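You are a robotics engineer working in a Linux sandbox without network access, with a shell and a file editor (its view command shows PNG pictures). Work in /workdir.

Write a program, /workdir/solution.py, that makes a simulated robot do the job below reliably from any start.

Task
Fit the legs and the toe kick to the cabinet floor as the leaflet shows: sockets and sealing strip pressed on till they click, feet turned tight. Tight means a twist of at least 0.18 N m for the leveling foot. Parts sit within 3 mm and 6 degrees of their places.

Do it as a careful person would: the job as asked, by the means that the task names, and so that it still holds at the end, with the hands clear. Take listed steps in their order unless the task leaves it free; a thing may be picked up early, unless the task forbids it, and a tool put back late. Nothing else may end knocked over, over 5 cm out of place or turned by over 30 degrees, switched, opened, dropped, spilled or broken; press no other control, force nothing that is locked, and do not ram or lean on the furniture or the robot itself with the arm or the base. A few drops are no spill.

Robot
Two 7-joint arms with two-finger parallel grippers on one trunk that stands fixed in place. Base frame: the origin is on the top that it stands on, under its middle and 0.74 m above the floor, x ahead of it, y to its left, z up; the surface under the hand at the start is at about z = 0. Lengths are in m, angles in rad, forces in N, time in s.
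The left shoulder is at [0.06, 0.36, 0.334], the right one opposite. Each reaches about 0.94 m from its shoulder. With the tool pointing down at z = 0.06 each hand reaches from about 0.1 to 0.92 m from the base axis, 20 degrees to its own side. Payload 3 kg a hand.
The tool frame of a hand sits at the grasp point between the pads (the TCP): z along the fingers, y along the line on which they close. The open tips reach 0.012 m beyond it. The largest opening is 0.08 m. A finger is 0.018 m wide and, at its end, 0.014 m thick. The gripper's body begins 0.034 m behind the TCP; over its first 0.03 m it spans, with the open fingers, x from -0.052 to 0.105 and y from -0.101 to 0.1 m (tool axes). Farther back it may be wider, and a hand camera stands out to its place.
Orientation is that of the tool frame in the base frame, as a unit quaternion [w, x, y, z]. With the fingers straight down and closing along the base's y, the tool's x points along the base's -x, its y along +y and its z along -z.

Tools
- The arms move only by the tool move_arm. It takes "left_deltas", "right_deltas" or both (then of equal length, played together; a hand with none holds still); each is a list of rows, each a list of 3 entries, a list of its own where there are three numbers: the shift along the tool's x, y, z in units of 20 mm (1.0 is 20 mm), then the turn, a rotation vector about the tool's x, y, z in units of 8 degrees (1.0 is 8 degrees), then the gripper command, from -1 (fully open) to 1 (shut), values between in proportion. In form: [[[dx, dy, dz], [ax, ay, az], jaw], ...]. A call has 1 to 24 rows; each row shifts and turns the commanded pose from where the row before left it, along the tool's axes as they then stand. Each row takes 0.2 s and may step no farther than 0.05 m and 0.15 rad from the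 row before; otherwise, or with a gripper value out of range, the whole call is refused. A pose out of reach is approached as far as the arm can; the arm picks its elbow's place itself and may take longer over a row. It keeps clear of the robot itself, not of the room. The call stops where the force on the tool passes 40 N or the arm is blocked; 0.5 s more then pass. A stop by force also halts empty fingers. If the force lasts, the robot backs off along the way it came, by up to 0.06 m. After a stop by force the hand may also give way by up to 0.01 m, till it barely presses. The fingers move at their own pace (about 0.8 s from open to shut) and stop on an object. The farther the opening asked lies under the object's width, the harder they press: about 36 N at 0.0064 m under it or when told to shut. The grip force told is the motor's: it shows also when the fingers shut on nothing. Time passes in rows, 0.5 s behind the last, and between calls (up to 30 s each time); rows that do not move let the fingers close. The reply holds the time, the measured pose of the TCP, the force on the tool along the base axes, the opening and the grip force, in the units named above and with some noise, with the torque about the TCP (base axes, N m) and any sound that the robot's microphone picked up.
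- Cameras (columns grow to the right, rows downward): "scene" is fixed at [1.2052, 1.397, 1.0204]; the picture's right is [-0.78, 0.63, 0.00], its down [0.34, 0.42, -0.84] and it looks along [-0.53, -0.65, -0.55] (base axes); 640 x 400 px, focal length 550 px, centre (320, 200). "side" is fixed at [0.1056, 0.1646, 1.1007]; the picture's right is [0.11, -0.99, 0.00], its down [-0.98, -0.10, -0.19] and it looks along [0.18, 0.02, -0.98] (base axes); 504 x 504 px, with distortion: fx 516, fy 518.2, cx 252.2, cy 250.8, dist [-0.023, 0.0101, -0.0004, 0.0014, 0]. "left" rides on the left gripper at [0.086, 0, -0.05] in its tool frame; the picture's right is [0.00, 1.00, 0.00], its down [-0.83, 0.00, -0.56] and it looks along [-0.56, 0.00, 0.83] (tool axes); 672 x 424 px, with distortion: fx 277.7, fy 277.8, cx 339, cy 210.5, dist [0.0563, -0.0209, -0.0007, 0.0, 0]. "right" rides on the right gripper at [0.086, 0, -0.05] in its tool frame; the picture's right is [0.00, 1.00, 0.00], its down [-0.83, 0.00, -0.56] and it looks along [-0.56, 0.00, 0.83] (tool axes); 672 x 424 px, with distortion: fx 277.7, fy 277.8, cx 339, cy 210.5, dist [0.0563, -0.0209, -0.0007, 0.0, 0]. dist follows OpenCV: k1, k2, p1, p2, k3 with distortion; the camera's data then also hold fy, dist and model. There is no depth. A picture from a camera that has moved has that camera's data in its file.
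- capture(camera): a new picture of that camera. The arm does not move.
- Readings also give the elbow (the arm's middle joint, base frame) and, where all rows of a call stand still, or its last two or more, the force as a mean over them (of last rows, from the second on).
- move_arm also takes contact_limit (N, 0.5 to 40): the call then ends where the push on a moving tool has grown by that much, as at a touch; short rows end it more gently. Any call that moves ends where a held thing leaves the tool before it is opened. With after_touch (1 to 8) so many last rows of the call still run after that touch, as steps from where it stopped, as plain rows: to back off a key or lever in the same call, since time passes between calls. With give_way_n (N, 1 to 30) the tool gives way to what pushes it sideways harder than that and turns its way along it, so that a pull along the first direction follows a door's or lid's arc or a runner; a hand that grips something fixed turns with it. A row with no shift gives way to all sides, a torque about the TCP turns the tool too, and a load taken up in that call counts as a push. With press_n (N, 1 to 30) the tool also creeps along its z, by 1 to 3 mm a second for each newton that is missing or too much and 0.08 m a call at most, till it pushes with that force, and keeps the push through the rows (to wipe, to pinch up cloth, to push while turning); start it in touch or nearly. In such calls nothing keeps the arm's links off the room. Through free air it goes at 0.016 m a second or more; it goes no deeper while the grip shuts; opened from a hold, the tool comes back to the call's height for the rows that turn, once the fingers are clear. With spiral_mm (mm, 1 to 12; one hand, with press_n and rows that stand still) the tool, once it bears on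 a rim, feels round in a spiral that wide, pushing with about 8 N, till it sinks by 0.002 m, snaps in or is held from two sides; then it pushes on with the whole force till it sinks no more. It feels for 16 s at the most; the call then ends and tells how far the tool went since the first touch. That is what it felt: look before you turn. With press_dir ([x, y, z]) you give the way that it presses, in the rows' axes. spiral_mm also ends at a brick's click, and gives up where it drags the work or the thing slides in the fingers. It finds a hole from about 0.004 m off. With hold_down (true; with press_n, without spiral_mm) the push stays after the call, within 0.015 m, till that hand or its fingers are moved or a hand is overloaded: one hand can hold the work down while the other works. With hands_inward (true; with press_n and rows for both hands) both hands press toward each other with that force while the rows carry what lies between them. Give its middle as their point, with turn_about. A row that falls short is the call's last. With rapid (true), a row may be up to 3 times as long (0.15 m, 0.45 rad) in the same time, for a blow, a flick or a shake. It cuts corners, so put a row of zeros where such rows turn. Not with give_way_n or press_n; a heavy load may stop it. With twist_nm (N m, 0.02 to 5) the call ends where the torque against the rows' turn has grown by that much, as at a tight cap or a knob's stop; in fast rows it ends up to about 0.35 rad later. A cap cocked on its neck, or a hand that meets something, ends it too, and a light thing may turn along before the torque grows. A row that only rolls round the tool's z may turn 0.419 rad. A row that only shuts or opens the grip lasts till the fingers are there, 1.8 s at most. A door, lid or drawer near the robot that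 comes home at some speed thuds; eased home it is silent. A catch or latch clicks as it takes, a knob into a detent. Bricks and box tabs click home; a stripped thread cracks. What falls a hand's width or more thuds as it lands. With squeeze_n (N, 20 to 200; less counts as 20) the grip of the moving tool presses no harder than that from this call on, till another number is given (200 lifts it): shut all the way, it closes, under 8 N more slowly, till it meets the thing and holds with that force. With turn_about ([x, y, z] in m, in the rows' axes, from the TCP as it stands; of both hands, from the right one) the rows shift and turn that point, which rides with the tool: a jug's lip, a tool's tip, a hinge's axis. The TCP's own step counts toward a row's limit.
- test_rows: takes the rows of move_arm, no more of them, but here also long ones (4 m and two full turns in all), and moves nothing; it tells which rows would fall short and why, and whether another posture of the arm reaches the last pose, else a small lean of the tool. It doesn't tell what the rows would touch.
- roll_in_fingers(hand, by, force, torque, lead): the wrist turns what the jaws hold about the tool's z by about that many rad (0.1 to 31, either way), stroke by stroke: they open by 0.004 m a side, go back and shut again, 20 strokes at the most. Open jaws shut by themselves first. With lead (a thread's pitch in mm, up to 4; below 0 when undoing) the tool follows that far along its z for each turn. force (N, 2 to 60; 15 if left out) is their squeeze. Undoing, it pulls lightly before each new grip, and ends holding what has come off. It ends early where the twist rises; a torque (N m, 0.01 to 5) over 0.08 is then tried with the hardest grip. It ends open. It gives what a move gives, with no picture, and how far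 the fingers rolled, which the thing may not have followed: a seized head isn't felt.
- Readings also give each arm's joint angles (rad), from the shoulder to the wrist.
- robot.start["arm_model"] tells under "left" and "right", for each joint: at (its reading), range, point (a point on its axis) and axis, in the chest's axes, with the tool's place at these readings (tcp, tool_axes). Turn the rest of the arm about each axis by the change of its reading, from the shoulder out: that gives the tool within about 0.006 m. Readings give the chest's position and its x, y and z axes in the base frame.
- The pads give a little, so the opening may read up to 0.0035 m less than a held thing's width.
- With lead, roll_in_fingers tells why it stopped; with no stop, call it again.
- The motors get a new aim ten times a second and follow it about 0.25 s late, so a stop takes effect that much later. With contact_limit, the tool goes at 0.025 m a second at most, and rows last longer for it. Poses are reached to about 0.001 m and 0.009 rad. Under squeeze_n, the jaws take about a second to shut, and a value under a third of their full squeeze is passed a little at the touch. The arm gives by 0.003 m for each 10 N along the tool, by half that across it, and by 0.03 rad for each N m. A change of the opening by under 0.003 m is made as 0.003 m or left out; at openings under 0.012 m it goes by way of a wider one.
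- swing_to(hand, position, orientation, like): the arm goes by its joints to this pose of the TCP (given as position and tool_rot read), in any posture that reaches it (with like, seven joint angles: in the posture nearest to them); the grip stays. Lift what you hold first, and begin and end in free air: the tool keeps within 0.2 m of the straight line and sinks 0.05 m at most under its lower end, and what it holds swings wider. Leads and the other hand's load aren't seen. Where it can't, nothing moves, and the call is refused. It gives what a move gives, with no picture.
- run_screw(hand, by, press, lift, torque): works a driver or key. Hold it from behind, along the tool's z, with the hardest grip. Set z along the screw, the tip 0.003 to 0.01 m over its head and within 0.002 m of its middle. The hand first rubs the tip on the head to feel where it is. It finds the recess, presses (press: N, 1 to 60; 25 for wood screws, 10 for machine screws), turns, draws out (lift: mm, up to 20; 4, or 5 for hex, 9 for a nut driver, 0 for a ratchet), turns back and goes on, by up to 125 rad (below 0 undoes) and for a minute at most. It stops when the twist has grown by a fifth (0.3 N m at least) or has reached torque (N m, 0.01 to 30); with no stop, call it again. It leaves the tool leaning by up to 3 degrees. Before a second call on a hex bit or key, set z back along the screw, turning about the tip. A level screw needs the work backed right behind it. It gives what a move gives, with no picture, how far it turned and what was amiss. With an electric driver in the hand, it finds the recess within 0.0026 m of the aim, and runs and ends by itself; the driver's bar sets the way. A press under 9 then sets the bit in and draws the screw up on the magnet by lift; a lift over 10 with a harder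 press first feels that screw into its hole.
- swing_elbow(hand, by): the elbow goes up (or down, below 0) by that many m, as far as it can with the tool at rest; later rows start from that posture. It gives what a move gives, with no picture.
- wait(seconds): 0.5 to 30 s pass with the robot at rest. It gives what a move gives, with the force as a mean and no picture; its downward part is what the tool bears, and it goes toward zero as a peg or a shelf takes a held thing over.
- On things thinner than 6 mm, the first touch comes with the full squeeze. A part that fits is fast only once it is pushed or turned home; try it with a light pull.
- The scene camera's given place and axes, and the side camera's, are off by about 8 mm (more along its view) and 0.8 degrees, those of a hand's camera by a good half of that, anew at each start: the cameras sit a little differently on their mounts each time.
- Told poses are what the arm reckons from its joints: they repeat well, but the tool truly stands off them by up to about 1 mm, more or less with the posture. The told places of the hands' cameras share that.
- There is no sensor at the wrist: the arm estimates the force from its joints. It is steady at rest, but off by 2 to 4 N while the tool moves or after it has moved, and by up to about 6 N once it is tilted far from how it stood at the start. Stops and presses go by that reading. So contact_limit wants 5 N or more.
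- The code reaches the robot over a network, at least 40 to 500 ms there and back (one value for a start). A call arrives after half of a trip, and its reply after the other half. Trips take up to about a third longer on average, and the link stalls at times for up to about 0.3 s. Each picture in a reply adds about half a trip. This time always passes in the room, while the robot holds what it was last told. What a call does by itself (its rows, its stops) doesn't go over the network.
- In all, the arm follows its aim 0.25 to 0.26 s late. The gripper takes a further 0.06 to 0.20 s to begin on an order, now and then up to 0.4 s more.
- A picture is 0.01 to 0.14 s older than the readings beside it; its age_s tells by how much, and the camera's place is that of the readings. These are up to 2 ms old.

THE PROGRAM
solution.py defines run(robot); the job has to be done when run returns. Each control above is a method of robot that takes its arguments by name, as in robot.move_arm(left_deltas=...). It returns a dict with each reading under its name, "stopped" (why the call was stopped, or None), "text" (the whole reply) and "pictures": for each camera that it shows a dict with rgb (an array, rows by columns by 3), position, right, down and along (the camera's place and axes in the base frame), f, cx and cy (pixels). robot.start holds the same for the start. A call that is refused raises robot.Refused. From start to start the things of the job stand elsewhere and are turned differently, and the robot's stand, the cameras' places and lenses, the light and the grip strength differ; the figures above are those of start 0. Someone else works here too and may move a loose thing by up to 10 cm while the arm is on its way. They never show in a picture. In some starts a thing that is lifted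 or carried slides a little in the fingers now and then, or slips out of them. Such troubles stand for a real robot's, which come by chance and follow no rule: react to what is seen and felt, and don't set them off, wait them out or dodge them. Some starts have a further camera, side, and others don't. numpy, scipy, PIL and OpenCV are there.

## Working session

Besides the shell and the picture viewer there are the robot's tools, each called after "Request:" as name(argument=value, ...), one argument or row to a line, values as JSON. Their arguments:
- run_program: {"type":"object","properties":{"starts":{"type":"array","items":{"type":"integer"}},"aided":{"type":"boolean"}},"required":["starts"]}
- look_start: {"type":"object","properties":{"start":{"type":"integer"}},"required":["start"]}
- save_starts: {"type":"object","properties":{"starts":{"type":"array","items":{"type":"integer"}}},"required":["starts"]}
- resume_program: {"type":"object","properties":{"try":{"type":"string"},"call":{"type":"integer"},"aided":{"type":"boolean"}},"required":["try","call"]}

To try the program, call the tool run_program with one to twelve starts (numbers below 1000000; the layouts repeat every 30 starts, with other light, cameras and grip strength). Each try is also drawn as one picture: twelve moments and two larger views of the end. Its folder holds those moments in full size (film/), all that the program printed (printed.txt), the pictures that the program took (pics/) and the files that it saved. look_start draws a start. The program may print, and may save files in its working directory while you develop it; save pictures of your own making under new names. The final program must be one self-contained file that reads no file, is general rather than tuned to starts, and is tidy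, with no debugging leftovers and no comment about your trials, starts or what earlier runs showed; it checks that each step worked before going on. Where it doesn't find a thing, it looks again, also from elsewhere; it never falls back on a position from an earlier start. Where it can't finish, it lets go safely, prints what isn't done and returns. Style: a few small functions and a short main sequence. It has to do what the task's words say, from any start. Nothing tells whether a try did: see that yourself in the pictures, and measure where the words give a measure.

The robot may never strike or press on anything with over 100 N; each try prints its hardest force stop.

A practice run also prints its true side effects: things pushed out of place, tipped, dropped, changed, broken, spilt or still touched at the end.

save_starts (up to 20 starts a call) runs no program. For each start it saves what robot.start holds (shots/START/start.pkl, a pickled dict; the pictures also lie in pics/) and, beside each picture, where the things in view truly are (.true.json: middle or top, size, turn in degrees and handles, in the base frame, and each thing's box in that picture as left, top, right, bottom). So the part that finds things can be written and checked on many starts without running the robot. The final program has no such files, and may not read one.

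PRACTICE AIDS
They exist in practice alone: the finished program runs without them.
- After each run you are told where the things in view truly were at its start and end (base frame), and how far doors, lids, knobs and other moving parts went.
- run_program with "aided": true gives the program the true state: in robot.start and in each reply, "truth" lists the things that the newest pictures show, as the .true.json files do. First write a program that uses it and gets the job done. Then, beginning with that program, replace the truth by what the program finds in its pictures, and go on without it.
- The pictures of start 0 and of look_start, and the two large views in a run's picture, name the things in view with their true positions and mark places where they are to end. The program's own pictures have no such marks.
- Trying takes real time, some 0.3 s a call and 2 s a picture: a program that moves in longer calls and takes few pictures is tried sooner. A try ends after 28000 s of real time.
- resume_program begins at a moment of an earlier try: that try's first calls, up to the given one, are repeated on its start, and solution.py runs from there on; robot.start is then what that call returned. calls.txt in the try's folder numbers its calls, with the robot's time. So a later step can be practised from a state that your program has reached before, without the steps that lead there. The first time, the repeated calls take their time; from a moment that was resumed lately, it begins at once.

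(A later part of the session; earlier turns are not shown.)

```bash
cd /workdir/dev; wc -l p/*.py; cat p/3arm.py
```

```text
  199 p/1geo.py
  178 p/2see.py
  175 p/3arm.py
  520 p/4job.py
   48 p/5run.py
   96 p/9dbg.py
 1216 total
# ---- Moving ----

# The left arm parks far back, as the right wrist needs the room beside its shoulder.
PARKED = {"left": facing((-0.27, 0.83, 0.26), 125), "right": facing((0.3, -0.45, 0.35), 0)}


class Arm:
    """An arm with its camera; scene is the list of known things, which both arms share."""

    def __init__(self, robot, side, scene):
        self.robot, self.side, self.scene = robot, side, scene
        self.model = {key: np.array(value) for key, value in robot.start["arm_model"][side].items()}
        self.jaw, self.floor, self.held, self.grasp, self.goal = -1.0, None, None, None, None
        self.other, self.table, self.misses, self.rescues = None, None, 0, 0
        self.note(robot.start)
        shot = robot.start["pictures"][side]
        camera = Pose(shot["position"], Rotation.from_matrix(np.array([shot["right"], shot["down"], shot["along"]]).T).as_matrix())
        self.aim, self.mount = self.pose, self.pose.inverse() @ camera

    def note(self, reply):
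        def reading(name):
            return np.array(reply[f"{self.side}_{name}"], float)
        self.pose = Pose(reading("position"), Rotation.from_quat(np.roll(reading("tool_rot"), -1)).as_matrix())
        self.opening, self.joints, self.reply = float(reading("opening")), reading("joint angles"), reply

    def forward(self, joints):
        """The tool's pose at these joint angles, and how each joint moves it."""
        axes, shift, lines, points = np.eye(3), np.array(self.robot.start["chest position"]), [], []
        for axis, point, angle in zip(self.model["axis"], self.model["point"], joints - self.model["at"]):
            lines.append(axes @ axis)
            points.append(axes @ point + shift)
            axes = axes @ spin(axis * angle)
            shift = points[-1] - axes @ point
        pose = Pose(axes @ self.model["tcp"] + shift, axes @ self.model["tool_axes"].T)
        return pose, np.c_[np.cross(lines, pose.place - points), 0.2 * np.array(lines)].T

    def posture(self, pose):
        """Joint angles for a pose, elbow up, and how far they stay from their ends (below 0: out of reach)."""
        low, high = self.model["range"].T
        mirror = 1 if self.side == "right" else -1
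        bearing = math.atan2(*(pose.place - self.model["point"][0])[1::-1])
        roll = mirror * (bearing - math.radians(pose.yaw))
        easy, pull = np.array([mirror * bearing, 0.3, 0, 2.2, 0, 1, 0]), np.array([1, 0, 1, 0, 0.3, 0, 0]) / 1000
        found = []
        for wrist, last in ((0, (roll + 3.93) % (2 * math.pi) - 3.93), (1.5, 0), (-1.5, 0)):
            joints = easy + [0, 0, 0, 0, wrist, 0, last]
            for _ in range(25):
                got, rates = self.forward(joints)
                crowding = np.clip(joints, low + 0.5, high - 0.5) - joints
                miss = np.r_[pose.place - got.place, 0.2 * turn_of(pose.axes @ got.axes.T), pull * (easy - joints), 0.004 * crowding]
                step = np.linalg.lstsq(np.r_[rates, np.diag(pull), np.diag(0.004 * (crowding != 0) + 0.001)], miss, rcond=None)[0]
                joints = np.clip(joints + step / max(1, abs(step).max() / 0.4), low, high)
            room = np.minimum(joints - low, high - joints).min()
            reached = np.linalg.norm(miss[:6]) < 0.001 and abs(joints[4]) < 2
            found.append((miss @ miss + (not reached), joints, room if reached else -1))
        return min(found, key=lambda option: option[0])[1:]

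    def clearance(self, poses, opening, but=None):
        """How near the hand and what it holds come to the known things at these poses."""
        moving = [Thing(hand(opening), pose) for pose in poses] + [Thing(self.held.part, pose @ self.grasp) for pose in poses if self.held]
        return min(one.room(thing for thing in self.scene if thing is not but) for one in moving)

    def ended(self, reply, aim):
        self.note(reply)
        short = "out of reach" in reply["text"]
        self.aim = self.pose if reply["stopped"] or short or aim is None else aim
        if reply["stopped"] or short:
            raise Trouble(f"the {self.side} arm stopped: {reply['stopped'] or 'out of reach'}")

    def play(self, rows, aim, **options):
        self.ended(self.robot.move_arm(**{f"{self.side}_deltas": rows}, **options), aim)

    def move(self, pose, step=0.03, **options):
        """Goes to a pose along a straight line."""
        while True:
            way = self.aim.inverse() @ pose
            turn = turn_of(way.axes)
            count = max(1, math.ceil(np.linalg.norm(way.place) / step), math.ceil(np.linalg.norm(turn) / 0.13))
            rows = [[(spin(-turn * i / count) @ way.place / count / 0.02).tolist(), (turn / count / np.radians(8)).tolist(), self.jaw]
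                    for i in range(min(count, 24))]
            self.play(rows, self.aim.nudged(np.r_[way.place, turn] * len(rows) / count), **options)
            if count <= 24:
                return

    def roll(self, degrees, **options):
        """Turns the hand clockwise."""
        count = math.ceil(abs(degrees) / 20)
        aim = None if options else self.aim @ upright(yaw=degrees)
        self.play([[[0, 0, 0], [0, 0, degrees / count / 8], self.jaw]] * count, aim, **options)

    def grip(self, width):
        self.jaw = 1 - width / 0.04
        self.move(self.aim)

    def swing(self, pose, joints):
        try:
            self.ended(self.robot.swing_to(hand=self.side, position=pose.place.tolist(), like=joints.tolist(),
                                           orientation=np.roll(Rotation.from_matrix(pose.axes).as_quat(), 1).tolist()), pose)
        except self.robot.Refused:
            self.move(pose)

    def raised(self, z):
        """The joint angles after a move straight up to this height."""
        joints = self.joints
        for _ in range(5):
            pose, rates = self.forward(joints)
            joints = joints + np.linalg.lstsq(rates, [0, 0, z - pose.z, 0, 0, 0], rcond=0.02)[0]
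        return joints

    def travel(self, pose):
        """Goes up, over all known things and down to a pose; a load is carried low."""
        for height in np.arange(0.08 if self.held else 0.16 if self.scene else 0.34, 0.35, 0.02):
            start, end = (one.at(max(one.z, height)) for one in (self.aim, pose))
            first, last = self.raised(start.z), self.posture(end)[0]
            if self.clearance([self.forward(joints)[0] for joints in np.linspace(first, last, 16)], self.opening) > 0.025:
                break
        if start.z > self.aim.z:
            self.move(start)
        if abs(last - first)[0] > 1.8:
            self.swing(self.forward((first + last) / 2)[0], (first + last) / 2)
        self.swing(end, last)
        if end.z > pose.z:
            self.move(pose)

    def park(self):
        if self.aim.away(PARKED[self.side]) > 0.01:
            self.travel(PARKED[self.side])

    def back_off(self):
        """Rises a little after trouble, and notes if the fingers have lost their load."""
        if self.aim.away(PARKED[self.side]) > 0.01:
            with contextlib.suppress(Trouble):
                self.move(self.aim + UP * 0.05, step=0.01)
        if self.opening < 0.005:
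            self.held = None

    def sink(self, pose, step=0.004, lag=0.002):
        """Goes down in short steps till something holds the hand up, or a little past a pose; tells how far above that it stays."""
        while self.aim.z > pose.z - 0.005 and self.pose.z - self.aim.z < lag:
            self.move(pose.at(self.aim.z - step), step=0.004)
        return self.pose.z - pose.z

    def feel(self):
        """Feels round in a spiral till the held thing sinks into the opening that it has missed."""
        self.move(self.aim.at(self.pose.z + 0.001))
        self.note(self.robot.move_arm(**{f"{self.side}_deltas": [[[0, 0, 0], [0, 0, 0], self.jaw]] * 3},
                                      press_n=10, spiral_mm=5, press_dir=(-UP @ self.aim.axes).tolist()))
        self.aim = self.pose

    def press(self, pose):
        """Pushes down, by 30 N at the most, till it clicks near this pose."""
        clicked = False
        while not clicked and self.pose.z - self.aim.z < 0.0125 and self.pose.z > pose.z - 0.007:
            self.move(self.aim + UP * -0.002)
            clicked = "heard: snap" in self.reply["text"]
        self.move(self.aim.at(self.pose.z + 0.0005), step=0.004)
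        return clicked

    def look(self, hues=False):
        shot = self.robot.capture(camera=self.side)["pictures"][self.side]
        covers = [Thing(hand(self.opening, body=False), self.pose), *(thing for thing in self.scene if thing.part.name in ("leaflet", "hand"))]
        if self.held:
            covers.append(Thing(self.held.part, self.pose @ self.grasp))
        return Picture(shot, self.pose, self.mount, covers, self.held and self.held.part, hues)

    def outlook(self, point, distance, yaw, lean):
        """The pose from which to see a point from so far away, or farther where something is in the hand's way."""
        poses = (facing(point, yaw, lean) @ Pose((0.42 * far - 0.086, 0, 0.05 - 0.907 * far)) for far in itertools.count(distance, 0.03))
        return next(pose for pose in poses if self.clearance([pose], self.opening) > 0.025)

    def view(self, *outlook, hues=False):
        self.travel(self.outlook(*outlook))
        return self.look(hues)
```

```bash
cd /workdir/dev; cat p/4job.py
```

```text
# ---- Finding things ----

FLOOR_VIEWS = {"left": [((0, -1.5, 0), 0.26, 0, 25), ((0, 1.5, 0), 0.24, 0, 0), ((-1, 0, 0), 0.28, 60, 20), ((0, 1, 0), 0.28, -60, 20),
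                        ((1, 0, 0), 0.27, -100, 0), ((1, 0, 0), 0.27, 80, 0)],
               "right": [((0, 1.5, 0), 0.26, 0, 25), ((0, -1.5, 0), 0.24, 30, 0), ((1, 0, 0), 0.28, 90, 0), ((0, -1, 0), 0.28, -40, 20),
                         ((-1, 1, 0), 0.27, 170, 0), ((-1, 0, 0), 0.27, 80, -20)]}
LOOKOUTS = {"left": [((0.35, 0.45, 0), 0.38, 0, 22), ((0.52, 0.55, 0), 0.4, 0, 10), ((0.25, 0.58, 0), 0.32, 50, 25), ((0.42, 0.6, 0), 0.34, -60, 20)],
            "right": [((0.38, -0.08, 0), 0.36, 0, 15), ((0.38, -0.17, 0), 0.32, 90, 20), ((0.38, -0.14, 0), 0.32, -70, 20)]}
OVERVIEWS = [((0.4, 0.2, 0), 0.42, 0, 20), ((0.3, 0.15, 0), 0.4, 70, 25), ((0.4, 0.15, 0), 0.4, 180, 15)]
CLEARINGS = [(0, 0, 0), (0, 0.09, 0), (0, -0.09, 0), (-0.07, 0, 0), (0.07, 0, 0)]
STOCK = {"left": {SOCKET: 4, TUBE: 4, CLIP: 2, GRILLE: 1}, "right": {FOOT: 4, KICK: 1, STRIP: 1}}


def find_floor(arm):
    """Finds the leaflet and the cabinet floor, and from the floor's holes how the hand's camera sits on its mount."""
    for point, yaw in (((0.42, 0.2, 0), 0), ((0.35, 0.3, 0), 40), ((0.35, 0.05, 0), -40)):
        wide = arm.view(point, 0.46, yaw, 15)
        stands = [Thing(STAND, pose) for pose in sightings(LEAFLET, [wide], (0.6, 0.15, 0), 0.3, (0, 1, 2))[:1]]
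        wide.covers += stands
        floors = [pose.at(HOLES.rest) for pose in sightings(HOLES, [wide], UP * HOLES.rest + point, 0.25, (0, 1, 2), 0.75)
                  if len(wide.outline(HOLES, pose)) > 0.8 * len(HOLES.points)]
        if stands and floors:
            break
    else:
        raise Trouble("the leaflet and the cabinet floor are not to be seen")
    arm.scene[:] = [thing for thing in arm.scene if thing.part not in (STAND, BOARD, CLAMPS)] + stands
    pictures = [wide] + [arm.view(floors[0](np.array(point) * 0.06), *view) for point, *view in FLOOR_VIEWS[arm.side]]

    def views(numbers):
        for picture in pictures:
            picture.eye = picture.tool @ arm.mount.nudged(numbers[:6])
        return [(picture, floors[0].nudged([*numbers[6:8], 0, 0, 0, numbers[8]])) for picture in pictures]
    numbers, share = settle(HOLES, views, 9, reaches=(12, 9, 7, 5, 3, 2, 1.5))
    if share < 0.8:
        raise Trouble("the views of the cabinet floor do not agree")
    arm.floor, arm.mount = views(numbers)[0][1], arm.mount.nudged(numbers[:6])
    arm.scene += [Thing(BOARD, arm.floor), Thing(CLAMPS, arm.floor)]
    stands[0].pose, _ = fit(LEAFLET, pictures, stands[0].pose.at(0), reaches=(12, 8, 5, 3, 2))


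def missing(arm):
    return [part for part, number in STOCK[arm.side].items() if sum(thing.part is part for thing in arm.scene) < number]


def inspect(arm, point):
    """Looks from all sides whether a missing part lies near a point, and enters it in the scene."""
    arm.grip(0.08)
    pictures = []
    for yaw in range(0, 360, 60):
        outlooks = [(point, 0.22, yaw, -15), (point, 0.22, yaw + 180, 55)]
        with contextlib.suppress(Trouble):
            pictures += [arm.view(*outlook, hues=True) for outlook in [one for one in outlooks if arm.posture(arm.outlook(*one))[1] > 0.1][:1]]
    near = [thing for thing in arm.scene if thing.distance(point) < 0.12]
    for picture in pictures:
        picture.covers += near
    found = [lying(part, pictures, point, near) for part in missing(arm) if pictures]
    arm.scene += [thing for thing, share in sorted(found, key=lambda pair: -pair[1])[:1] if share > 0.5]


def survey(arm):
    """Looks over the arm's side of the table, from other angles after a miss, and enters the loose parts in the scene."""
    arm.grip(0.08)
    turn = (0, 30, -30)[arm.misses % 3]
    pictures = [arm.view(point, distance, yaw + turn, lean) for point, distance, yaw, lean in LOOKOUTS[arm.side]]
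    arm.scene[:] = [thing for thing in arm.scene if thing.fitted or thing.part not in STOCK[arm.side]]
    for part in STOCK[arm.side]:
        for pose in sightings(part, pictures, (0.4, 0.5 if arm.side == "left" else -0.1, part.rest), 0.3):
            new = part in missing(arm) and all(Thing(part, pose).gap(thing) > -0.003 for thing in arm.scene if thing.part.grips)
            if new and abs(fit(part, pictures, pose, (0, 1, 2))[0].z - part.rest) < 0.004:
                arm.scene.append(Thing(part, channels_first(pose, pictures) if part is KICK else pose))
    if missing(arm) or arm.table is None:
        grey = greyness(pictures + [arm.view(*outlook) for outlook in OVERVIEWS], arm.scene)
        arm.table = grey if arm.table is None else arm.table
        for point in strays(arm.table, grey)[:1 + arm.misses % 3]:
            if missing(arm):
                inspect(arm, point)
    arm.misses += bool(missing(arm))


def loose(arm, part):
    return [thing for thing in arm.scene if thing.part is part and not thing.fitted]


def fitted(arm, part, near):
    return min((thing for thing in arm.scene if thing.part is part and thing.fitted), key=lambda thing: thing.pose.away(near))


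# ---- Taking and placing ----

def ease(arm, pose, opening, but):
    """How well the hand can come down to a pose: above 1 with room to spare, the more so the less the arm is twisted; below 0 not at all."""
    free = arm.clearance([pose], opening, but) + 0.001
    if free <= 0:
        return free
    postures = [arm.posture(pose + UP * rise) for rise in (0, 0.12)]
    room = min(min(room, 1.9 - abs(joints[4])) for joints, room in postures)
    twist = max(abs(joints[2]) + abs(joints[4]) for joints, _ in postures)
    return min(1, free / 0.003, room / 0.1) * (1 + min(free, 0.015) + min(room, 0.8) / 50 + 0.02 / (1 + twist))


def plan(arm, thing, goal, grips):
    """Yields ways to take a thing to a goal: their ease, the thing, the grip, its pose in the tool's frame and at the goal."""
    turns = [upright(yaw=yaw) for yaw in thing.part.likes]
    for grip, width, opening in grips:
        starts = [thing.pose @ turn for turn in turns if abs((thing.pose @ turn @ grip).axes[2, 1]) < 0.18]
        taking, start = max(((ease(arm, start @ grip, opening, thing), start) for start in starts), key=lambda pair: pair[0], default=(0, None))
        if taking > 0:
            square = facing(grip.place, 0) if thing.part is GRILLE else grip
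            placing, end = max(((ease(arm, goal @ turn @ square, width + 0.01, thing), goal @ turn) for turn in turns), key=lambda pair: pair[0])
            yield min(taking, placing), thing, (start @ grip, width, opening), square.inverse(), end
            if min(taking, placing) > 1:
                return


def size_up(arm):
    find_floor(arm)
    survey(arm)
    arm.scene += [Thing(RACK, Pose(thing.pose.at(0).place, arm.floor.axes)) for part in (SOCKET, TUBE, FOOT) if part in STOCK[arm.side]
                  for thing in loose(arm, part)]


def take(arm, thing, tool, width, opening):
    """Has a close look at a thing and shuts the fingers on it."""
    arm.scene.remove(thing)
    arm.grip(opening)
    arm.travel(tool + UP * 0.07 + heading(tool.yaw) * 0.02)
    pose, share = fit(thing.part, [arm.look(thing.fallen)], thing.pose, frame=upright(thing.pose.place))
    if share < 0.35 or pose.away(thing.pose) > 0.006:
        raise Trouble(f"the {thing.part.name} is no longer where it was")
    tool = pose @ thing.pose.inverse() @ tool
    arm.move(tool + UP * 0.05)
    arm.move(tool, step=0.008, contact_limit=10)
    arm.grip(0)
    if abs(arm.opening - width + 0.001) > 0.003:
        arm.grip(opening)
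        raise Trouble(f"the fingers did not close on the {thing.part.name}")
    arm.held, thing.pose = thing, arm.pose @ arm.grasp


def pick_up(arm, thing, *grip):
    take(arm, thing, *grip)
    arm.move(arm.aim + UP * 0.03, step=0.008)


def holds(arm, thing):
    """Yields the ways in which the jaws can close across a fallen thing: the tool's pose, the width held and the opening to come with."""
    flat = thing.part in FLAT
    axis, faces = thing.pose.axes[:, 0 if flat else 2], np.r_[thing.pose.axes.T, -thing.pose.axes.T]
    pads = np.array(list(itertools.product((-0.004, 0.004), np.arange(-0.05, 0.05, 0.0005), np.arange(-0.004, 0.009, 0.002))))
    for spot, turn, lean in itertools.product(thing.part.spots, range(0, 360, 180 if flat else 30), (0, -15, 15, -25, 30, -35, 45, 60)):
        tool = facing(thing.pose(spot), math.degrees(math.atan2(axis[1], axis[0])) + turn, lean)
        if flat:
            tool = Pose(tool.place, spin(np.cross(tool.axes[:, 1], faces[(faces @ tool.axes[:, 1]).argmax()])) @ tool.axes)
        for tool in (tool @ Pose((0, 0, -back)) for back in (0.004, 0.008)[:1 + flat]):
            held = pads[thing.distance(tool(pads)) < 0, 1]
            along = abs(tool.axes[:, 1] @ axis)
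            if (along < 0.15 or along > 0.998 and thing.part is TUBE) and len(held) and 0.01 < np.ptp(held) < 0.076:
                tool, width = tool @ Pose((0, (held.min() + held.max()) / 2, 0)), round(np.ptp(held), 3)
                opening = min(0.08, width + (0.02 if flat else 0.012))
                if Thing(hand(width + 0.003), tool).gap(thing) > 0 and ease(arm, tool, opening, thing) > 0.5:
                    yield tool, width, opening


def rightings(arm, thing):
    """Yields ways to take a fallen thing and lay it on the cabinet floor: those first that leave it more upright and let it fall less."""
    options = []
    for grip, lean in itertools.product(holds(arm, thing), range(-45, 76, 15)):
        down = facing((0, 0, 0), (90 if arm.side == "left" else -90) + 180 * (lean < 0), lean)
        laid = Thing(thing.part, down @ grip[0].inverse() @ thing.pose)
        height = max(0.001 - laid.room(), 0.004 - Thing(hand(0.08), down).room())
        options.append((laid.pose.tilt + 2000 * (height + laid.room()), grip, down + UP * height))
    for _, grip, down in sorted(options, key=lambda option: option[0]):
        for place, turn in itertools.product(CLEARINGS, (0, 30, -30, 60, -60)):
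            end = arm.floor @ upright(place, turn) @ down
            if ease(arm, end, 0.08, thing) > 1:
                yield grip, end


def turn_over(arm, thing, grip, end):
    """Lays a thing that cannot be fitted from where it lies on the cabinet floor, nearer to upright."""
    arm.grasp, arm.goal = grip[0].inverse() @ thing.pose, None
    pick_up(arm, thing, *grip)
    arm.travel(end + UP * 0.04)
    arm.move(end, step=0.008)
    arm.grip(0.08)
    arm.held = None
    arm.move(end + UP * 0.08, step=0.01)
    inspect(arm, end.at(0.03).place)


def meetings(left, right, thing, goal):
    """Yields ways for the left hand to take a flat part as it lies and to hold it upright where the right hand can take it."""
    for first, leg, height, yaw in itertools.product(holds(left, thing), LEGS[:2], (0.22, 0.3), (0, 180, 30, 210, -30, 150)):
        shown = Thing(thing.part, left.floor @ leg @ upright(UP * height, yaw))
        giver = Thing(hand(first[2]), shown.pose @ thing.pose.inverse() @ first[0])
        if giver.pose.axes[1, 2] < 0 and giver.room(left.scene) > 0.03 and left.posture(giver.pose)[1] > 0.25:
            for grip in thing.part.grips[:3]:
                for merit, _, second, grasp, end in plan(right, shown, goal, [grip]):
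                    if merit > -0.01 and Thing(hand(second[2]), second[0]).gap(giver) > 0.008:
                        yield first, second, giver, shown, grasp, end


def hand_over(left, right, thing, first, second, giver, shown, grasp, goal):
    right.park()
    left.grasp, left.goal, right.grasp, right.goal = first[0].inverse() @ thing.pose, None, grasp, goal
    pick_up(left, thing, *first)
    left.travel(giver.pose)
    right.scene += [giver, shown]
    try:
        take(right, shown, *second)
    finally:
        right.scene.remove(giver)
    shown.pose, left.held = shown.pose.at(0.118), None
    left.grip(first[2])
    left.move(left.aim @ Pose((0, 0, -0.1)), step=0.01)
    left.park()


def drag(arm, thing):
    """Draws a thing that the fingers cannot get round into the open, with the fingertips on its top."""
    others = [other for other in arm.scene if other is not thing and other.heights().max() > thing.heights().min() + 0.005]

    def merit(way):
        gaps = [min(map(Thing(thing.part, thing.pose + way * share).gap, others)) for share in (0.25, 0.5, 0.75, 1)]
        return min(gaps[-1], 0.025) + 5 * min(0, *gaps) - 0.1 * (thing.pose + way).away(arm.floor)
    way = max((heading(angle) * far for angle in range(0, 360, 15) for far in (0.03, 0.05)), key=merit)
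    middle, axis = thing.pose(thing.part.middle), thing.pose.axes[:, 0 if thing.part in FLAT else 2]
    for turn, lean in itertools.product((0, 180, 90, 270, 45, 135, 225, 315), (0, 20, 40, 60, -30)):
        tools = (facing(middle + UP * rise, math.degrees(math.atan2(axis[1], axis[0])) + turn, lean) for rise in itertools.count(0.01, 0.001))
        tool = next(tool for tool in tools if Thing(hand(0.012), tool).gap(thing) > 0)
        if min(ease(arm, pose, 0.012, thing) for pose in (tool, tool + way)) > 0.3:
            arm.grip(0.012)
            arm.travel(tool + UP * 0.03)
            arm.move(tool + UP * 0.002, step=0.008, contact_limit=10)
            arm.sink(tool, step=0.002, lag=0.001)
            arm.scene.remove(thing)
            arm.move(arm.aim + way, step=0.0025, press_n=8, press_dir=(-UP @ tool.axes).tolist())
            arm.aim = arm.pose
            arm.move(arm.aim + UP * 0.05, step=0.01)
            return inspect(arm, middle + way)
    raise Trouble(f"the {thing.part.name} lies where it cannot be taken")


def rescue(arm, thing, goal):
    """Gets a fallen thing one step nearer to being fitted."""
    left, right = sorted((arm, arm.other), key=lambda one: one.side)
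    arm.rescues += 1
    if arm.rescues > 12:
        raise Trouble(f"the {thing.part.name} does not come upright")
    if thing.part in FLAT:
        for way in meetings(left, right, thing, goal):
            return hand_over(left, right, thing, *way)
    else:
        for way in rightings(arm, thing):
            return turn_over(arm, thing, *way)
    drag(arm, thing)


def fetch(arm, part, goal):
    """Takes a loose part, a fallen one first, unless the hand holds it already; gives the pose in which it is to reach its goal."""
    for _ in range(7):
        if arm.held and arm.goal:
            return arm.goal
        if arm.other.held:
            raise Trouble(f"the {part.name} is in the other hand")
        put_back(arm)
        if missing(arm):
            survey(arm)
        fallen = [thing for thing in loose(arm, part) if thing.fallen][:1]
        things = fallen or sorted(loose(arm, part), key=lambda thing: -thing.pose.place[0])[:2]
        plans = [option for thing in things for option in plan(arm, thing, goal, part.grips) if option[0] > -0.01]
        if plans:
            _, thing, grip, arm.grasp, arm.goal = max(plans, key=lambda option: min(option[0], 1))
            pick_up(arm, thing, *grip)
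        elif things:
            rescue(arm, things[0], goal)
        else:
            break
    raise Trouble(f"no {part.name} lies where it can be taken")


def check_grasp(arm, picture):
    """Finds how the held thing has slid or tipped in the fingers."""
    part, expected, pads = arm.held.part, arm.pose @ arm.grasp, upright(arm.pose.place, arm.pose.yaw)
    shifts = (1, 2) if part in (STRIP, TUBE) else (0, 1, 2)
    level = max((fit(part, [picture], expected + UP * slide, shifts, pads, reaches=(5, 3, 2, 2)) for slide in (0, -0.003, -0.006, 0.003)),
                key=lambda found: found[1] - 15 * found[0].away(expected))
    tipped = [fit(part, [picture], pose, (*shifts, 4), pads, reaches=(12, 8, 5, 3, 2, 2)[skip:]) for pose in (expected, level[0]) for skip in (0, 2)]
    pose, share = max([level, *((pose, share - (0.1 if pose.tilt > 2.5 else 0.2)) for pose, share in tipped)], key=lambda found: found[1])
    if share < 0.35:
        raise Trouble(f"the {part.name} is not in the fingers as it should be")
    arm.grasp = arm.pose.inverse() @ pose


def offer(arm, goal, aside, target=None):
    """Brings the held thing near its goal and looks where the target really is; later tries aim a little beside it."""
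    arm.travel(goal @ arm.grasp.inverse() + aside)
    picture = arm.look()
    check_grasp(arm, picture)
    if target:
        seen, share = fit(target.part, [picture], target.pose)
        if share < 0.3:
            raise Trouble(f"the {target.part.name} is not to be seen")
        goal = seen @ target.pose.inverse() @ goal
    return goal + next(arm.held.nudges)


def let_go(arm, goal, spare=0.014, done=True):
    """Leaves the held thing at its goal."""
    arm.grip(min(0.08, arm.opening + spare))
    arm.held.pose, arm.held.fitted = goal, done
    arm.scene.append(arm.held)
    arm.held = None
    arm.move(arm.aim + UP * 0.05, step=0.01)


def put_back(arm):
    """Sets down what the hand holds where it was taken from."""
    if arm.held:
        tool = arm.held.pose @ arm.grasp.inverse()
        arm.travel(tool + UP * 0.06)
        arm.sink(tool)
        let_go(arm, arm.held.pose, 0.01, done=False)


def insert(arm, goal, target, depth):
    """Leads the held round part into the mouth of its target, which lies so far above its goal."""
    goal = offer(arm, goal, UP * (depth + 0.035) + heading((goal @ arm.grasp.inverse()).yaw) * 0.035, target)
    tool = goal @ arm.grasp.inverse()
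    arm.move(tool + UP * (depth + 0.02))
    arm.move(tool + UP * (depth + 0.003), step=0.008, contact_limit=15)
    if arm.sink(tool + UP * depth, step=0.003) > -0.002:
        arm.feel()
        tool = arm.aim.at(tool.z)
    return tool @ arm.grasp, tool


# ---- The job's steps ----

def fit_socket(arm, leg):
    hole = Thing(HOLE, arm.floor @ leg)
    goal, tool = insert(arm, fetch(arm, SOCKET, hole.pose), hole, 0.012)
    if not arm.press(tool):
        raise Trouble("the socket did not click")
    let_go(arm, goal)


def fit_tube(arm, leg):
    socket = fitted(arm, SOCKET, arm.floor @ leg)
    goal, tool = insert(arm, fetch(arm, TUBE, socket.pose + UP * 0.005), socket, 0.022)
    if arm.sink(tool, lag=0.004) > 0.008:
        raise Trouble("the tube did not go down")
    let_go(arm, goal)


def fit_clip(arm, leg):
    tube = fitted(arm, TUBE, arm.floor @ leg)
    goal, tool = insert(arm, fetch(arm, CLIP, Pose(tube.pose(UP * 0.027), arm.floor.axes)), tube, 0.048)
    if arm.sink(tool) > 0.005:
        raise Trouble("the clip did not go down")
    let_go(arm, goal, 0.01)


def set_foot(arm, leg):
    tube = Thing(TUBE, (arm.floor @ leg) + UP * 0.005)
    goal, tool = insert(arm, fetch(arm, FOOT, tube.pose + UP * 0.07), tube, 0.005)
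    if arm.sink(tool, step=0.003) > 0.003:
        raise Trouble("the foot did not enter the tube")
    let_go(arm, goal)


def run_down(arm, leg):
    """Screws a foot down with the fingertips on its face."""
    foot, axis = fitted(arm, FOOT, arm.floor @ leg), arm.floor @ leg
    top = facing(axis(UP * 0.124), axis.yaw)
    arm.grip(0.026)
    arm.travel(top + UP * 0.02)
    for _ in range(10):
        arm.roll(arm.aim.yaw - top.yaw - 230)
        arm.move(facing(top.place, top.yaw + 230) + UP * 0.008)
        arm.move(arm.aim + UP * -0.011, step=0.004)
        arm.roll(220, press_n=12)
        sunk, top = top.z - arm.pose.z, top.at(arm.pose.z)
        arm.move(arm.aim + UP * 0.015)
        arm.aim = arm.pose
        if top.z < axis.z + 0.114 and sunk < 0.001:
            foot.pose = axis + UP * 0.063
            return
    raise Trouble("the foot does not go down")


def twist(holder, turner, start):
    """Turns the foot's head, stroke by stroke, till the hand that holds the tube feels that it is tight."""
    holder.grip(0)
    for _ in range(8):
        turner.grip(0)
        if abs(holder.opening - 0.027) > 0.003 or abs(turner.opening - 0.053) > 0.003:
            raise Trouble("the hands did not close on the tube and the foot")
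        slack = turner.reply[f"{holder.side}_torque"][2]
        for turn in range(8, 48, 8):
            turner.move(facing(start.place, start.yaw - turn, -15))
            if slack - turner.reply[f"{holder.side}_torque"][2] > 0.45:
                return
        turner.grip(0.07)
        turner.move(start)
    raise Trouble("the foot does not get tight")


def tighten(turner, holder, leg):
    """One hand holds the tube from the side while the other turns the foot from above."""
    yaw = holder.floor.yaw + (112 if leg in FRONT_LEGS else 68 if leg.place[1] < 0 else 75)
    out, tube = heading(yaw), facing(holder.floor(leg(UP * 0.062)), yaw, 88)
    head = facing(turner.floor(leg(UP * 0.097)), yaw + (35 if leg is LEGS[3] else 20), -15)
    ways = {holder: [holder.floor @ facing((-0.083, 0.465, 0.2), 130, 88), tube + UP * 0.12 + out * 0.033, tube + out * 0.015, tube + out * 0.003],
            turner: [Pose(turner.floor((-0.04, -0.2, 0.23)), head.axes), head + UP * 0.075 + out * -0.06, head + UP * 0.025 + out * -0.006, head]}
    for arm in (turner, holder):
        arm.grip(0.07)
        arm.travel(ways[arm][0])
    trail = []
    try:
        for arm, way in ways.items():
            for last, pose in itertools.pairwise(way):
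                trail.append((arm, last))
                arm.move(pose, step=0.03 if pose is not way[-1] else 0.005)
        twist(holder, turner, head)
    finally:
        turner.grip(0.07)
        holder.grip(0.07)
        for arm, pose in reversed(trail):
            arm.move(pose)
        holder.park()


def square_clip(arm, leg):
    """Pinches the clip's head so that it points straight ahead."""
    head = arm.floor @ leg @ facing((0.04, 0, 0.046), 0, 30)
    arm.grip(0.04)
    arm.travel(head + arm.floor.axes @ (0.045, 0, 0.07))
    arm.move(head, step=0.01, contact_limit=10)
    arm.grip(0)
    width = arm.opening
    arm.grip(0.04)
    arm.move(head + arm.floor.axes @ (0.045, 0, 0.07))
    if abs(width - 0.016) > 0.003:
        raise Trouble("the clip's head is not where it should be")


def locate(arm, part, goal):
    """Looks from above where exactly a part of the front stands."""
    arm.grip(0.08)
    pictures = [arm.view(goal.at(0.11).place, 0.22, yaw, 25) for yaw in (180, 155)]
    pose, share = max((fit(part, pictures, goal @ Pose((slide, 0, 0))) for slide in (0, -0.004, 0.004)), key=lambda found: found[1])
    if share < 0.35 or pose.away(goal) > 0.007:
        raise Trouble(f"the {part.name} is not in its place")
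    return pose


def check_kick(arm):
    fitted(arm, KICK, arm.floor).pose = locate(arm, KICK, arm.floor @ KICK_PLACE)


def fit_kick(arm):
    ahead = arm.floor.axes[:, 0]
    goal = offer(arm, fetch(arm, KICK, arm.floor @ KICK_PLACE + ahead * -0.0017), UP * 0.13)
    tool = goal @ arm.grasp.inverse()
    arm.move(tool + UP * 0.11 + ahead * 0.004)
    arm.move(tool + UP * 0.042 + ahead * 0.004, step=0.008, contact_limit=10)
    arm.move(tool + UP * 0.042, step=0.002)
    if arm.sink(tool) > 0.008:
        raise Trouble("the toe kick did not go down")
    let_go(arm, goal + ahead * 0.0017, 0.005)


def hook(arm, goal, corner, moves):
    """Leads a corner of the held thing along steps of (outward, up, tilt), counted from where it is to end."""
    side = math.copysign(1, corner[0])
    for out, up, tilt in moves:
        pivot = goal @ Pose(corner) @ upright((out * side, 0, up), lean=tilt * side)
        arm.move(pivot @ Pose(corner).inverse() @ arm.grasp.inverse(), step=0.003 if arm.aim.away(pivot) < 0.02 else 0.008)
        if arm.pose.z - arm.aim.z > 0.002:
            raise Trouble(f"the {arm.held.part.name} caught on an edge")


def fit_grille(arm):
    kick = fitted(arm, KICK, arm.floor)
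    goal = offer(arm, fetch(arm, GRILLE, kick.pose + UP * 0.041), UP * 0.085 + arm.floor.axes[:, 0] * -0.035, kick)
    hook(arm, goal, (-0.0645, 0, 0.006), [(-0.002, 0.07, 3), (-0.002, 0.054, 3), (-0.002, 0.046, 3), (-0.002, 0.041, 3), (0.0015, 0.041, 3),
                                          (0.0015, 0.039, 0), (0, 0.033, 0)])
    if arm.sink(goal @ arm.grasp.inverse()) > 0.004:
        raise Trouble("the grille did not go down")
    let_go(arm, goal, 0.008)


def fit_strip(arm):
    kick = fitted(arm, KICK, arm.floor)
    goal = offer(arm, fetch(arm, STRIP, kick.pose + UP * 0.084), UP * 0.045)
    hook(arm, goal, (-0.153, 0, 0), [(0.002, 0.03, 2), (0.002, 0.016, 2), (0.002, 0.008, 2), (0.002, 0.005, 2), (-0.0015, 0.005, 2),
                                     (-0.0015, 0.005, 0), (0, 0.003, 0)])
    if not arm.press(goal @ arm.grasp.inverse()):
        raise Trouble("the sealing strip did not click")
    let_go(arm, goal, 0.006)


def centre_kick(arm):
    """Slides the toe kick by its strip till it stands in the middle."""
    goal = arm.floor @ KICK_PLACE + UP * 0.084
    grip, width, _ = STRIP.grips[0]
    for margin in (0.001, 0.0015, 0.002, 0.0025):
        pose = locate(arm, STRIP, goal)
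        off = goal.inverse()(pose.place)[0]
        if abs(off) < margin:
            return
        arm.grip(width + 0.008)
        arm.travel(pose @ grip + UP * 0.03)
        arm.move(pose @ grip, step=0.008, contact_limit=10)
        arm.grip(0)
        arm.move(pose @ Pose((-off, 0, 0)) @ grip, step=0.002)
        arm.grip(width + 0.008)
        arm.move(arm.aim + UP * 0.03)
    raise Trouble("the toe kick does not stay in the middle")
```

```bash
cd /workdir/dev; cat p/5run.py; cat p/9dbg.py; cat build.py
```

```text
# ---- The job ----

def attempt(step, owner, *details):
    """Does a step with the other arm out of the way; after trouble, frees the hands and tries again, at times with a new grip."""
    for count in range(1, 9):
        arm = owner.other if owner.other.held and owner.other.goal else owner
        try:
            put_back(arm.other)
            arm.other.park()
            step(arm, *details)
            return True
        except (Trouble, arm.robot.Refused) as trouble:
            print(f"{step.__name__}: {trouble}")
        for one in (arm, arm.other):
            one.back_off()
        if count == 5:
            withdraw(arm)
    return False


def withdraw(arm):
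    with contextlib.suppress(Trouble):
        put_back(arm)
        arm.park()


def steps(left, right):
    return [(size_up, right), (size_up, left),
            *((fit_socket, left, leg) for leg in LEGS),
            *((fit_tube, left, leg) for leg in LEGS),
            *((fit_clip, left, leg) for leg in FRONT_LEGS),
            *(step for leg in LEGS for step in ((set_foot, right, leg), (run_down, right, leg), (tighten, right, left, leg))),
            *((square_clip, left, leg) for leg in FRONT_LEGS),
            (fit_kick, right), (check_kick, right), (fit_grille, left), (check_kick, right), (fit_strip, right), (centre_kick, right)]


def run(robot):
    scene = []
    left, right = Arm(robot, "left", scene), Arm(robot, "right", scene)
    left.other, right.other = right, left
    todo = steps(left, right)
    while todo and attempt(*todo[0]):
        del todo[0]
    withdraw(left)
    withdraw(right)
    print("Not done: " + ", ".join(step.__name__ for step, *_ in todo) if todo else "All parts are fitted.")
import pickle, time, traceback, builtins
def print(*a, loud=False):
    s = ' '.join(map(str, a)); open('log.txt', 'a').write(s + '\n')
    if loud or s.startswith(('FAILED', 'DONE', 'AGAIN')) or s.split(': ')[0] == D['step']: builtins.print(s[:130 if s[0].islower() else 700])
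np.set_printoptions(precision=1, suppress=True, linewidth=200)
D = dict(n=0, calls=0, truth=None, step='')
PARTS = {p.name: p for p in list(globals().values()) if isinstance(p, Part) and p is not LEAFLET}
NAME = {'socket': 'leg socket', 'tube': 'leg tube', 'clip': 'toe kick clip', 'foot': 'leveling foot', 'toe kick': 'toe kick', 'grille': 'vent grille', 'sealing strip': 'sealing strip'}
def ps(p): return '%s %.1f t%.1f' % (p.place * 1000, p.yaw, np.degrees(np.arccos(min(1, abs(p.axes[2, 2])))))
def tp(p): return None if p is None else (p.place.tolist(), p.axes.tolist())
def pt(t): return None if t is None else Pose(t[0], np.array(t[1]))
def near(name, place):
    T = [t for t in D['truth'] or [] if t['name'] == NAME.get(name)]
    if not T: return ''
    t = min(T, key=lambda t: np.linalg.norm(np.array(t['centre']) - place)); return 'TRUE %s y%s t%s z%s' % (t['centre'], t['yaw'], t['tilt'], t['foot_top_z'])
class Up(BaseException): pass
class Spy:
    def __init__(s, r): s.r = r; s.start = r.start; s.Refused = r.Refused
    def __getattr__(s, name):
        def call(**k):
            D['calls'] += 1
            try: r = getattr(s.r, name)(**k)
            except s.r.Refused as e: print('    REFUSED', name, str(e)[:150]); raise
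            if name == 'capture': D['shot'] = r['pictures'][k['camera']]; D['truth'] = r.get('truth')
            else:
                extra = [l[:200] for l in r['text'].split('\n') if not l.startswith(('left_', 'right_', 'chest', 'clock', 'left joints', 'right joints', 'stops so far'))]
                if extra or r['stopped']: print('    #%d' % D['calls'], name, extra or r['stopped'], *([np.array(k['position']) * 1000, np.round(k['like'], 2).tolist(), r[k['hand'] + '_position'], r[k['hand'] + '_joint angles']] if name == 'swing_to' else []))
            return r
        return call
def wrap(owner, name, after):
    f = owner[name] if isinstance(owner, dict) else getattr(owner, name)
    def g(*a, **k):
        r = f(*a, **k); after(r, *a, **k); return r
    g.__name__ = name
    owner.__setitem__(name, g) if isinstance(owner, dict) else setattr(owner, name, g)
T0 = time.time(); CAP = 900 if RESUME else 3500
def saw(p, arm, *a):
    if time.time() - T0 > CAP: print('FAILED time is up'); raise Up()
    D['n'] += 1; s = dict(D['shot']); s['rgb'] = cv2.imencode('.png', s['rgb'])[1].tobytes()
    s.update(tp=arm.pose.place, tR=arm.pose.axes, o=arm.opening, truth=D['truth'], mount=tp(arm.mount), held=arm.held and arm.held.part.name, grasp=tp(arm.grasp), step=D['step'])
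    pickle.dump(s, open('p%03d.pkl' % D['n'], 'wb'))
wrap(Arm, 'look', saw)
import sys
def fitted_(r, part, pictures, pose, *a, **k):
    who = sys._getframe(2).f_code.co_name
    if who not in ('survey', 'sightings', '<listcomp>', '<genexpr>', 'check_grasp', 'lying'):
        d = pose.inverse() @ r[0]; print('   p%d' % D['n'], who, part.name, '%.2f' % r[1], 'd', (r[0].place - pose.place) * 1000, np.degrees(turn_of(d.axes)), '->', ps(r[0]), near(part.name, r[0].place))
wrap(globals(), 'fit', fitted_)
_cg = check_grasp
def check_grasp(arm, picture):
    was = arm.pose @ arm.grasp; _cg(arm, picture); now = arm.pose @ arm.grasp
    print('   p%d held' % D['n'], arm.held.part.name, '%.2f' % fit(arm.held.part, [picture], now, (1,), reaches=(2,))[1], 'd', (now.place - was.place) * 1000, np.degrees(turn_of((was.inverse() @ now).axes)), '->', ps(now), near(arm.held.part.name, now.place))
_pick = take
def take(arm, th, tool, w, o):
    g = (arm.goal or tool) @ arm.grasp.inverse(); print('   pick', 'FALLEN' * th.fallen, ps(tool), 'w', w, 'ease %.2f' % ease(arm, tool, o, th), 'to %.0f ease %.2f' % (g.yaw, ease(arm, g, w + 0.01, th))); _pick(arm, th, tool, w, o)
def pf(p): return '%s axis %s tilt %.0f' % (p.place * 1000, np.round(p.axes[:, 2] * 10, 1), p.tilt)
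wrap(globals(), 'strays', lambda r, *a: print('   p%d strays' % D['n'], [(p[:2] * 1000).round().tolist() for p in r[:4]]))
wrap(globals(), 'lying', lambda r, part, pics, point, known: print('   p%d lying' % D['n'], part.name, len(pics), 'views at', point * 1000, '%.2f' % r[1], pf(r[0].pose), near(part.name, point)))
for n in ('drag', 'hand_over', 'turn_over'):
    def g(*a, f=globals()[n], n=n): print('  ', n, 'cpu %.0f' % time.process_time()); return f(*a)
    globals()[n] = g
wrap(Arm, 'feel', lambda r, arm: print('    feel', ps(arm.pose), arm.reply['stopped']))
wrap(globals(), 'find_floor', lambda r, arm: print('   floor', ps(arm.floor), arm.mount.place * 1000))
wrap(globals(), 'survey', lambda r, arm: [print('   ', t.part.name, ps(t.pose), near(t.part.name, t.pose.place)) for t in arm.scene if t.part in STOCK[arm.side] and t.part in (CLIP, GRILLE, KICK, STRIP) and not t.fitted] + [print('   ', {q.name: len(loose(arm, q)) for q in STOCK[arm.side]})])
wrap(globals(), 'twist', lambda r, h, t, s: print('    twist %.0f' % (s.yaw - t.pose.yaw), t.reply[h.side + '_torque']))
wrap(globals(), 'square_clip', lambda r, a, leg: print('    leaflet clearance %.1f' % (1000 * min(Thing(hand(0.04), a.aim).gap(t) for t in a.scene if t.part is STAND))))
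for n in ('sink', 'press'): wrap(Arm, n, lambda r, arm, pose, n=n, **k: print('   ', n, r if n == 'press' else '%.1f' % (r * 1000), 'off', (arm.pose.place - pose.place) * 1000, 'f', np.array(arm.reply[arm.side + '_contact_force'])))
wrap(Arm, 'grip', lambda r, arm, w: w == 0 and print('    grip %.1f' % (arm.opening * 1000), arm.reply[arm.side + '_finger_force']))
def state(L, R):
    return dict(table=[None if a.table is None else cv2.imencode('.png', np.uint8(a.table.clip(0, 255)))[1].tobytes() for a in (L, R)], scene=[(t.part.name, tp(t.pose), t.fitted) for t in L.scene if t.fitted or not t.fallen], calls=D['calls'], n=D['n'], model=L.robot.start['arm_model'],
                arms=[(a.jaw, tp(a.mount), tp(a.floor), tp(a.aim)) for a in (L, R)])
def run(robot):
    first = 0; scene = []
    if RESUME:
        first, S = RESUME; robot.start.update(robot.wait(seconds=0.5)); robot.start['pictures'] = {s: dict(position=[0, 0, 0], right=[1, 0, 0], down=[0, 1, 0], along=[0, 0, 1]) for s in ('left', 'right')}; robot.start['arm_model'] = S['model']; D['calls'] = S['calls'] + 1; D['n'] = S['n']
        for n, p, f in S['scene']: scene.append(Thing(PARTS[n], pt(p))); scene[-1].fitted = f
    robot = Spy(robot); L, R = Arm(robot, 'left', scene), Arm(robot, 'right', scene)
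    L.other, R.other = R, L
    if RESUME:
        if not any(t.part is CLAMPS for t in scene): scene += [Thing(CLAMPS, t.pose) for t in scene if t.part is BOARD]
        for a, (j, m, f, aim) in zip((L, R), S['arms']): a.jaw, a.mount, a.floor, a.aim = j, pt(m), pt(f), pt(aim) or a.pose
        for a, t in zip((L, R), S.get('table', ())): a.table = t and cv2.imdecode(np.frombuffer(t, np.uint8), 0).astype(float)[:, :GROUND.shape[1]]
    t0 = time.time(); c0 = time.process_time()
    for i, (step, *args) in list(enumerate(steps(L, R)))[first:LAST]:
        pickle.dump(state(L, R), open('state%02d.pkl' % i, 'wb')); D['step'] = step.__name__
        print('STEP', i, step.__name__, 'call', D['calls'], 'real %.0f cpu %.0f' % (time.time() - t0, time.process_time() - c0))
        try: ok = attempt(step, *args)
        except Up: return
        except Exception as e: print('FAILED', traceback.format_exc()[-600:]); ok = False
        if not ok:
            print('FAILED', i, step.__name__)
            for a in (L, R): a.look(); print(ps(a.pose), a.opening, a.reply[a.side + '_joint angles'])
            break
    if LAST is None or not ok:
        for a in (L, R): withdraw(a)
    if ok: print('DONE real %.0f' % (time.time() - t0))
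import sys,glob,pickle,re
# build.py final | build.py LAST [run:step[:gone] ...]   (LAST: None, a number, or +n steps from the resumed one)
src=''.join(open(f).read() for f in sorted(glob.glob('/workdir/dev/p/[1-8]*.py')))
last=sys.argv[1] if len(sys.argv)>1 else 'None'
if last=='final': open('/workdir/solution.py','w').write(src.rstrip()+'\n'); sys.exit()
res={}
for a in sys.argv[2:]:
    run,k,*gone=a.split(':'); k=int(k); S=pickle.load(open(f'/workdir/runs/{run}/state{k:02d}.pkl','rb')); print(run,'resume call',S['calls'])
    if gone: S['scene']=[t for t in S['scene'] if t[2] or t[0]!=gone[0]]; S['arms']=[(*x[:3],None) for x in S['arms']]
    res[int(run.split('start')[1])]=(k,S)
open('/workdir/solution.py','w').write(src+f'\nimport os\nRESUME={res!r}.get(int(os.getcwd().split("start")[-1]))\nLAST={"RESUME[0]"*last.startswith("+")}{last}\n'+open('/workdir/dev/p/9dbg.py').read())
```

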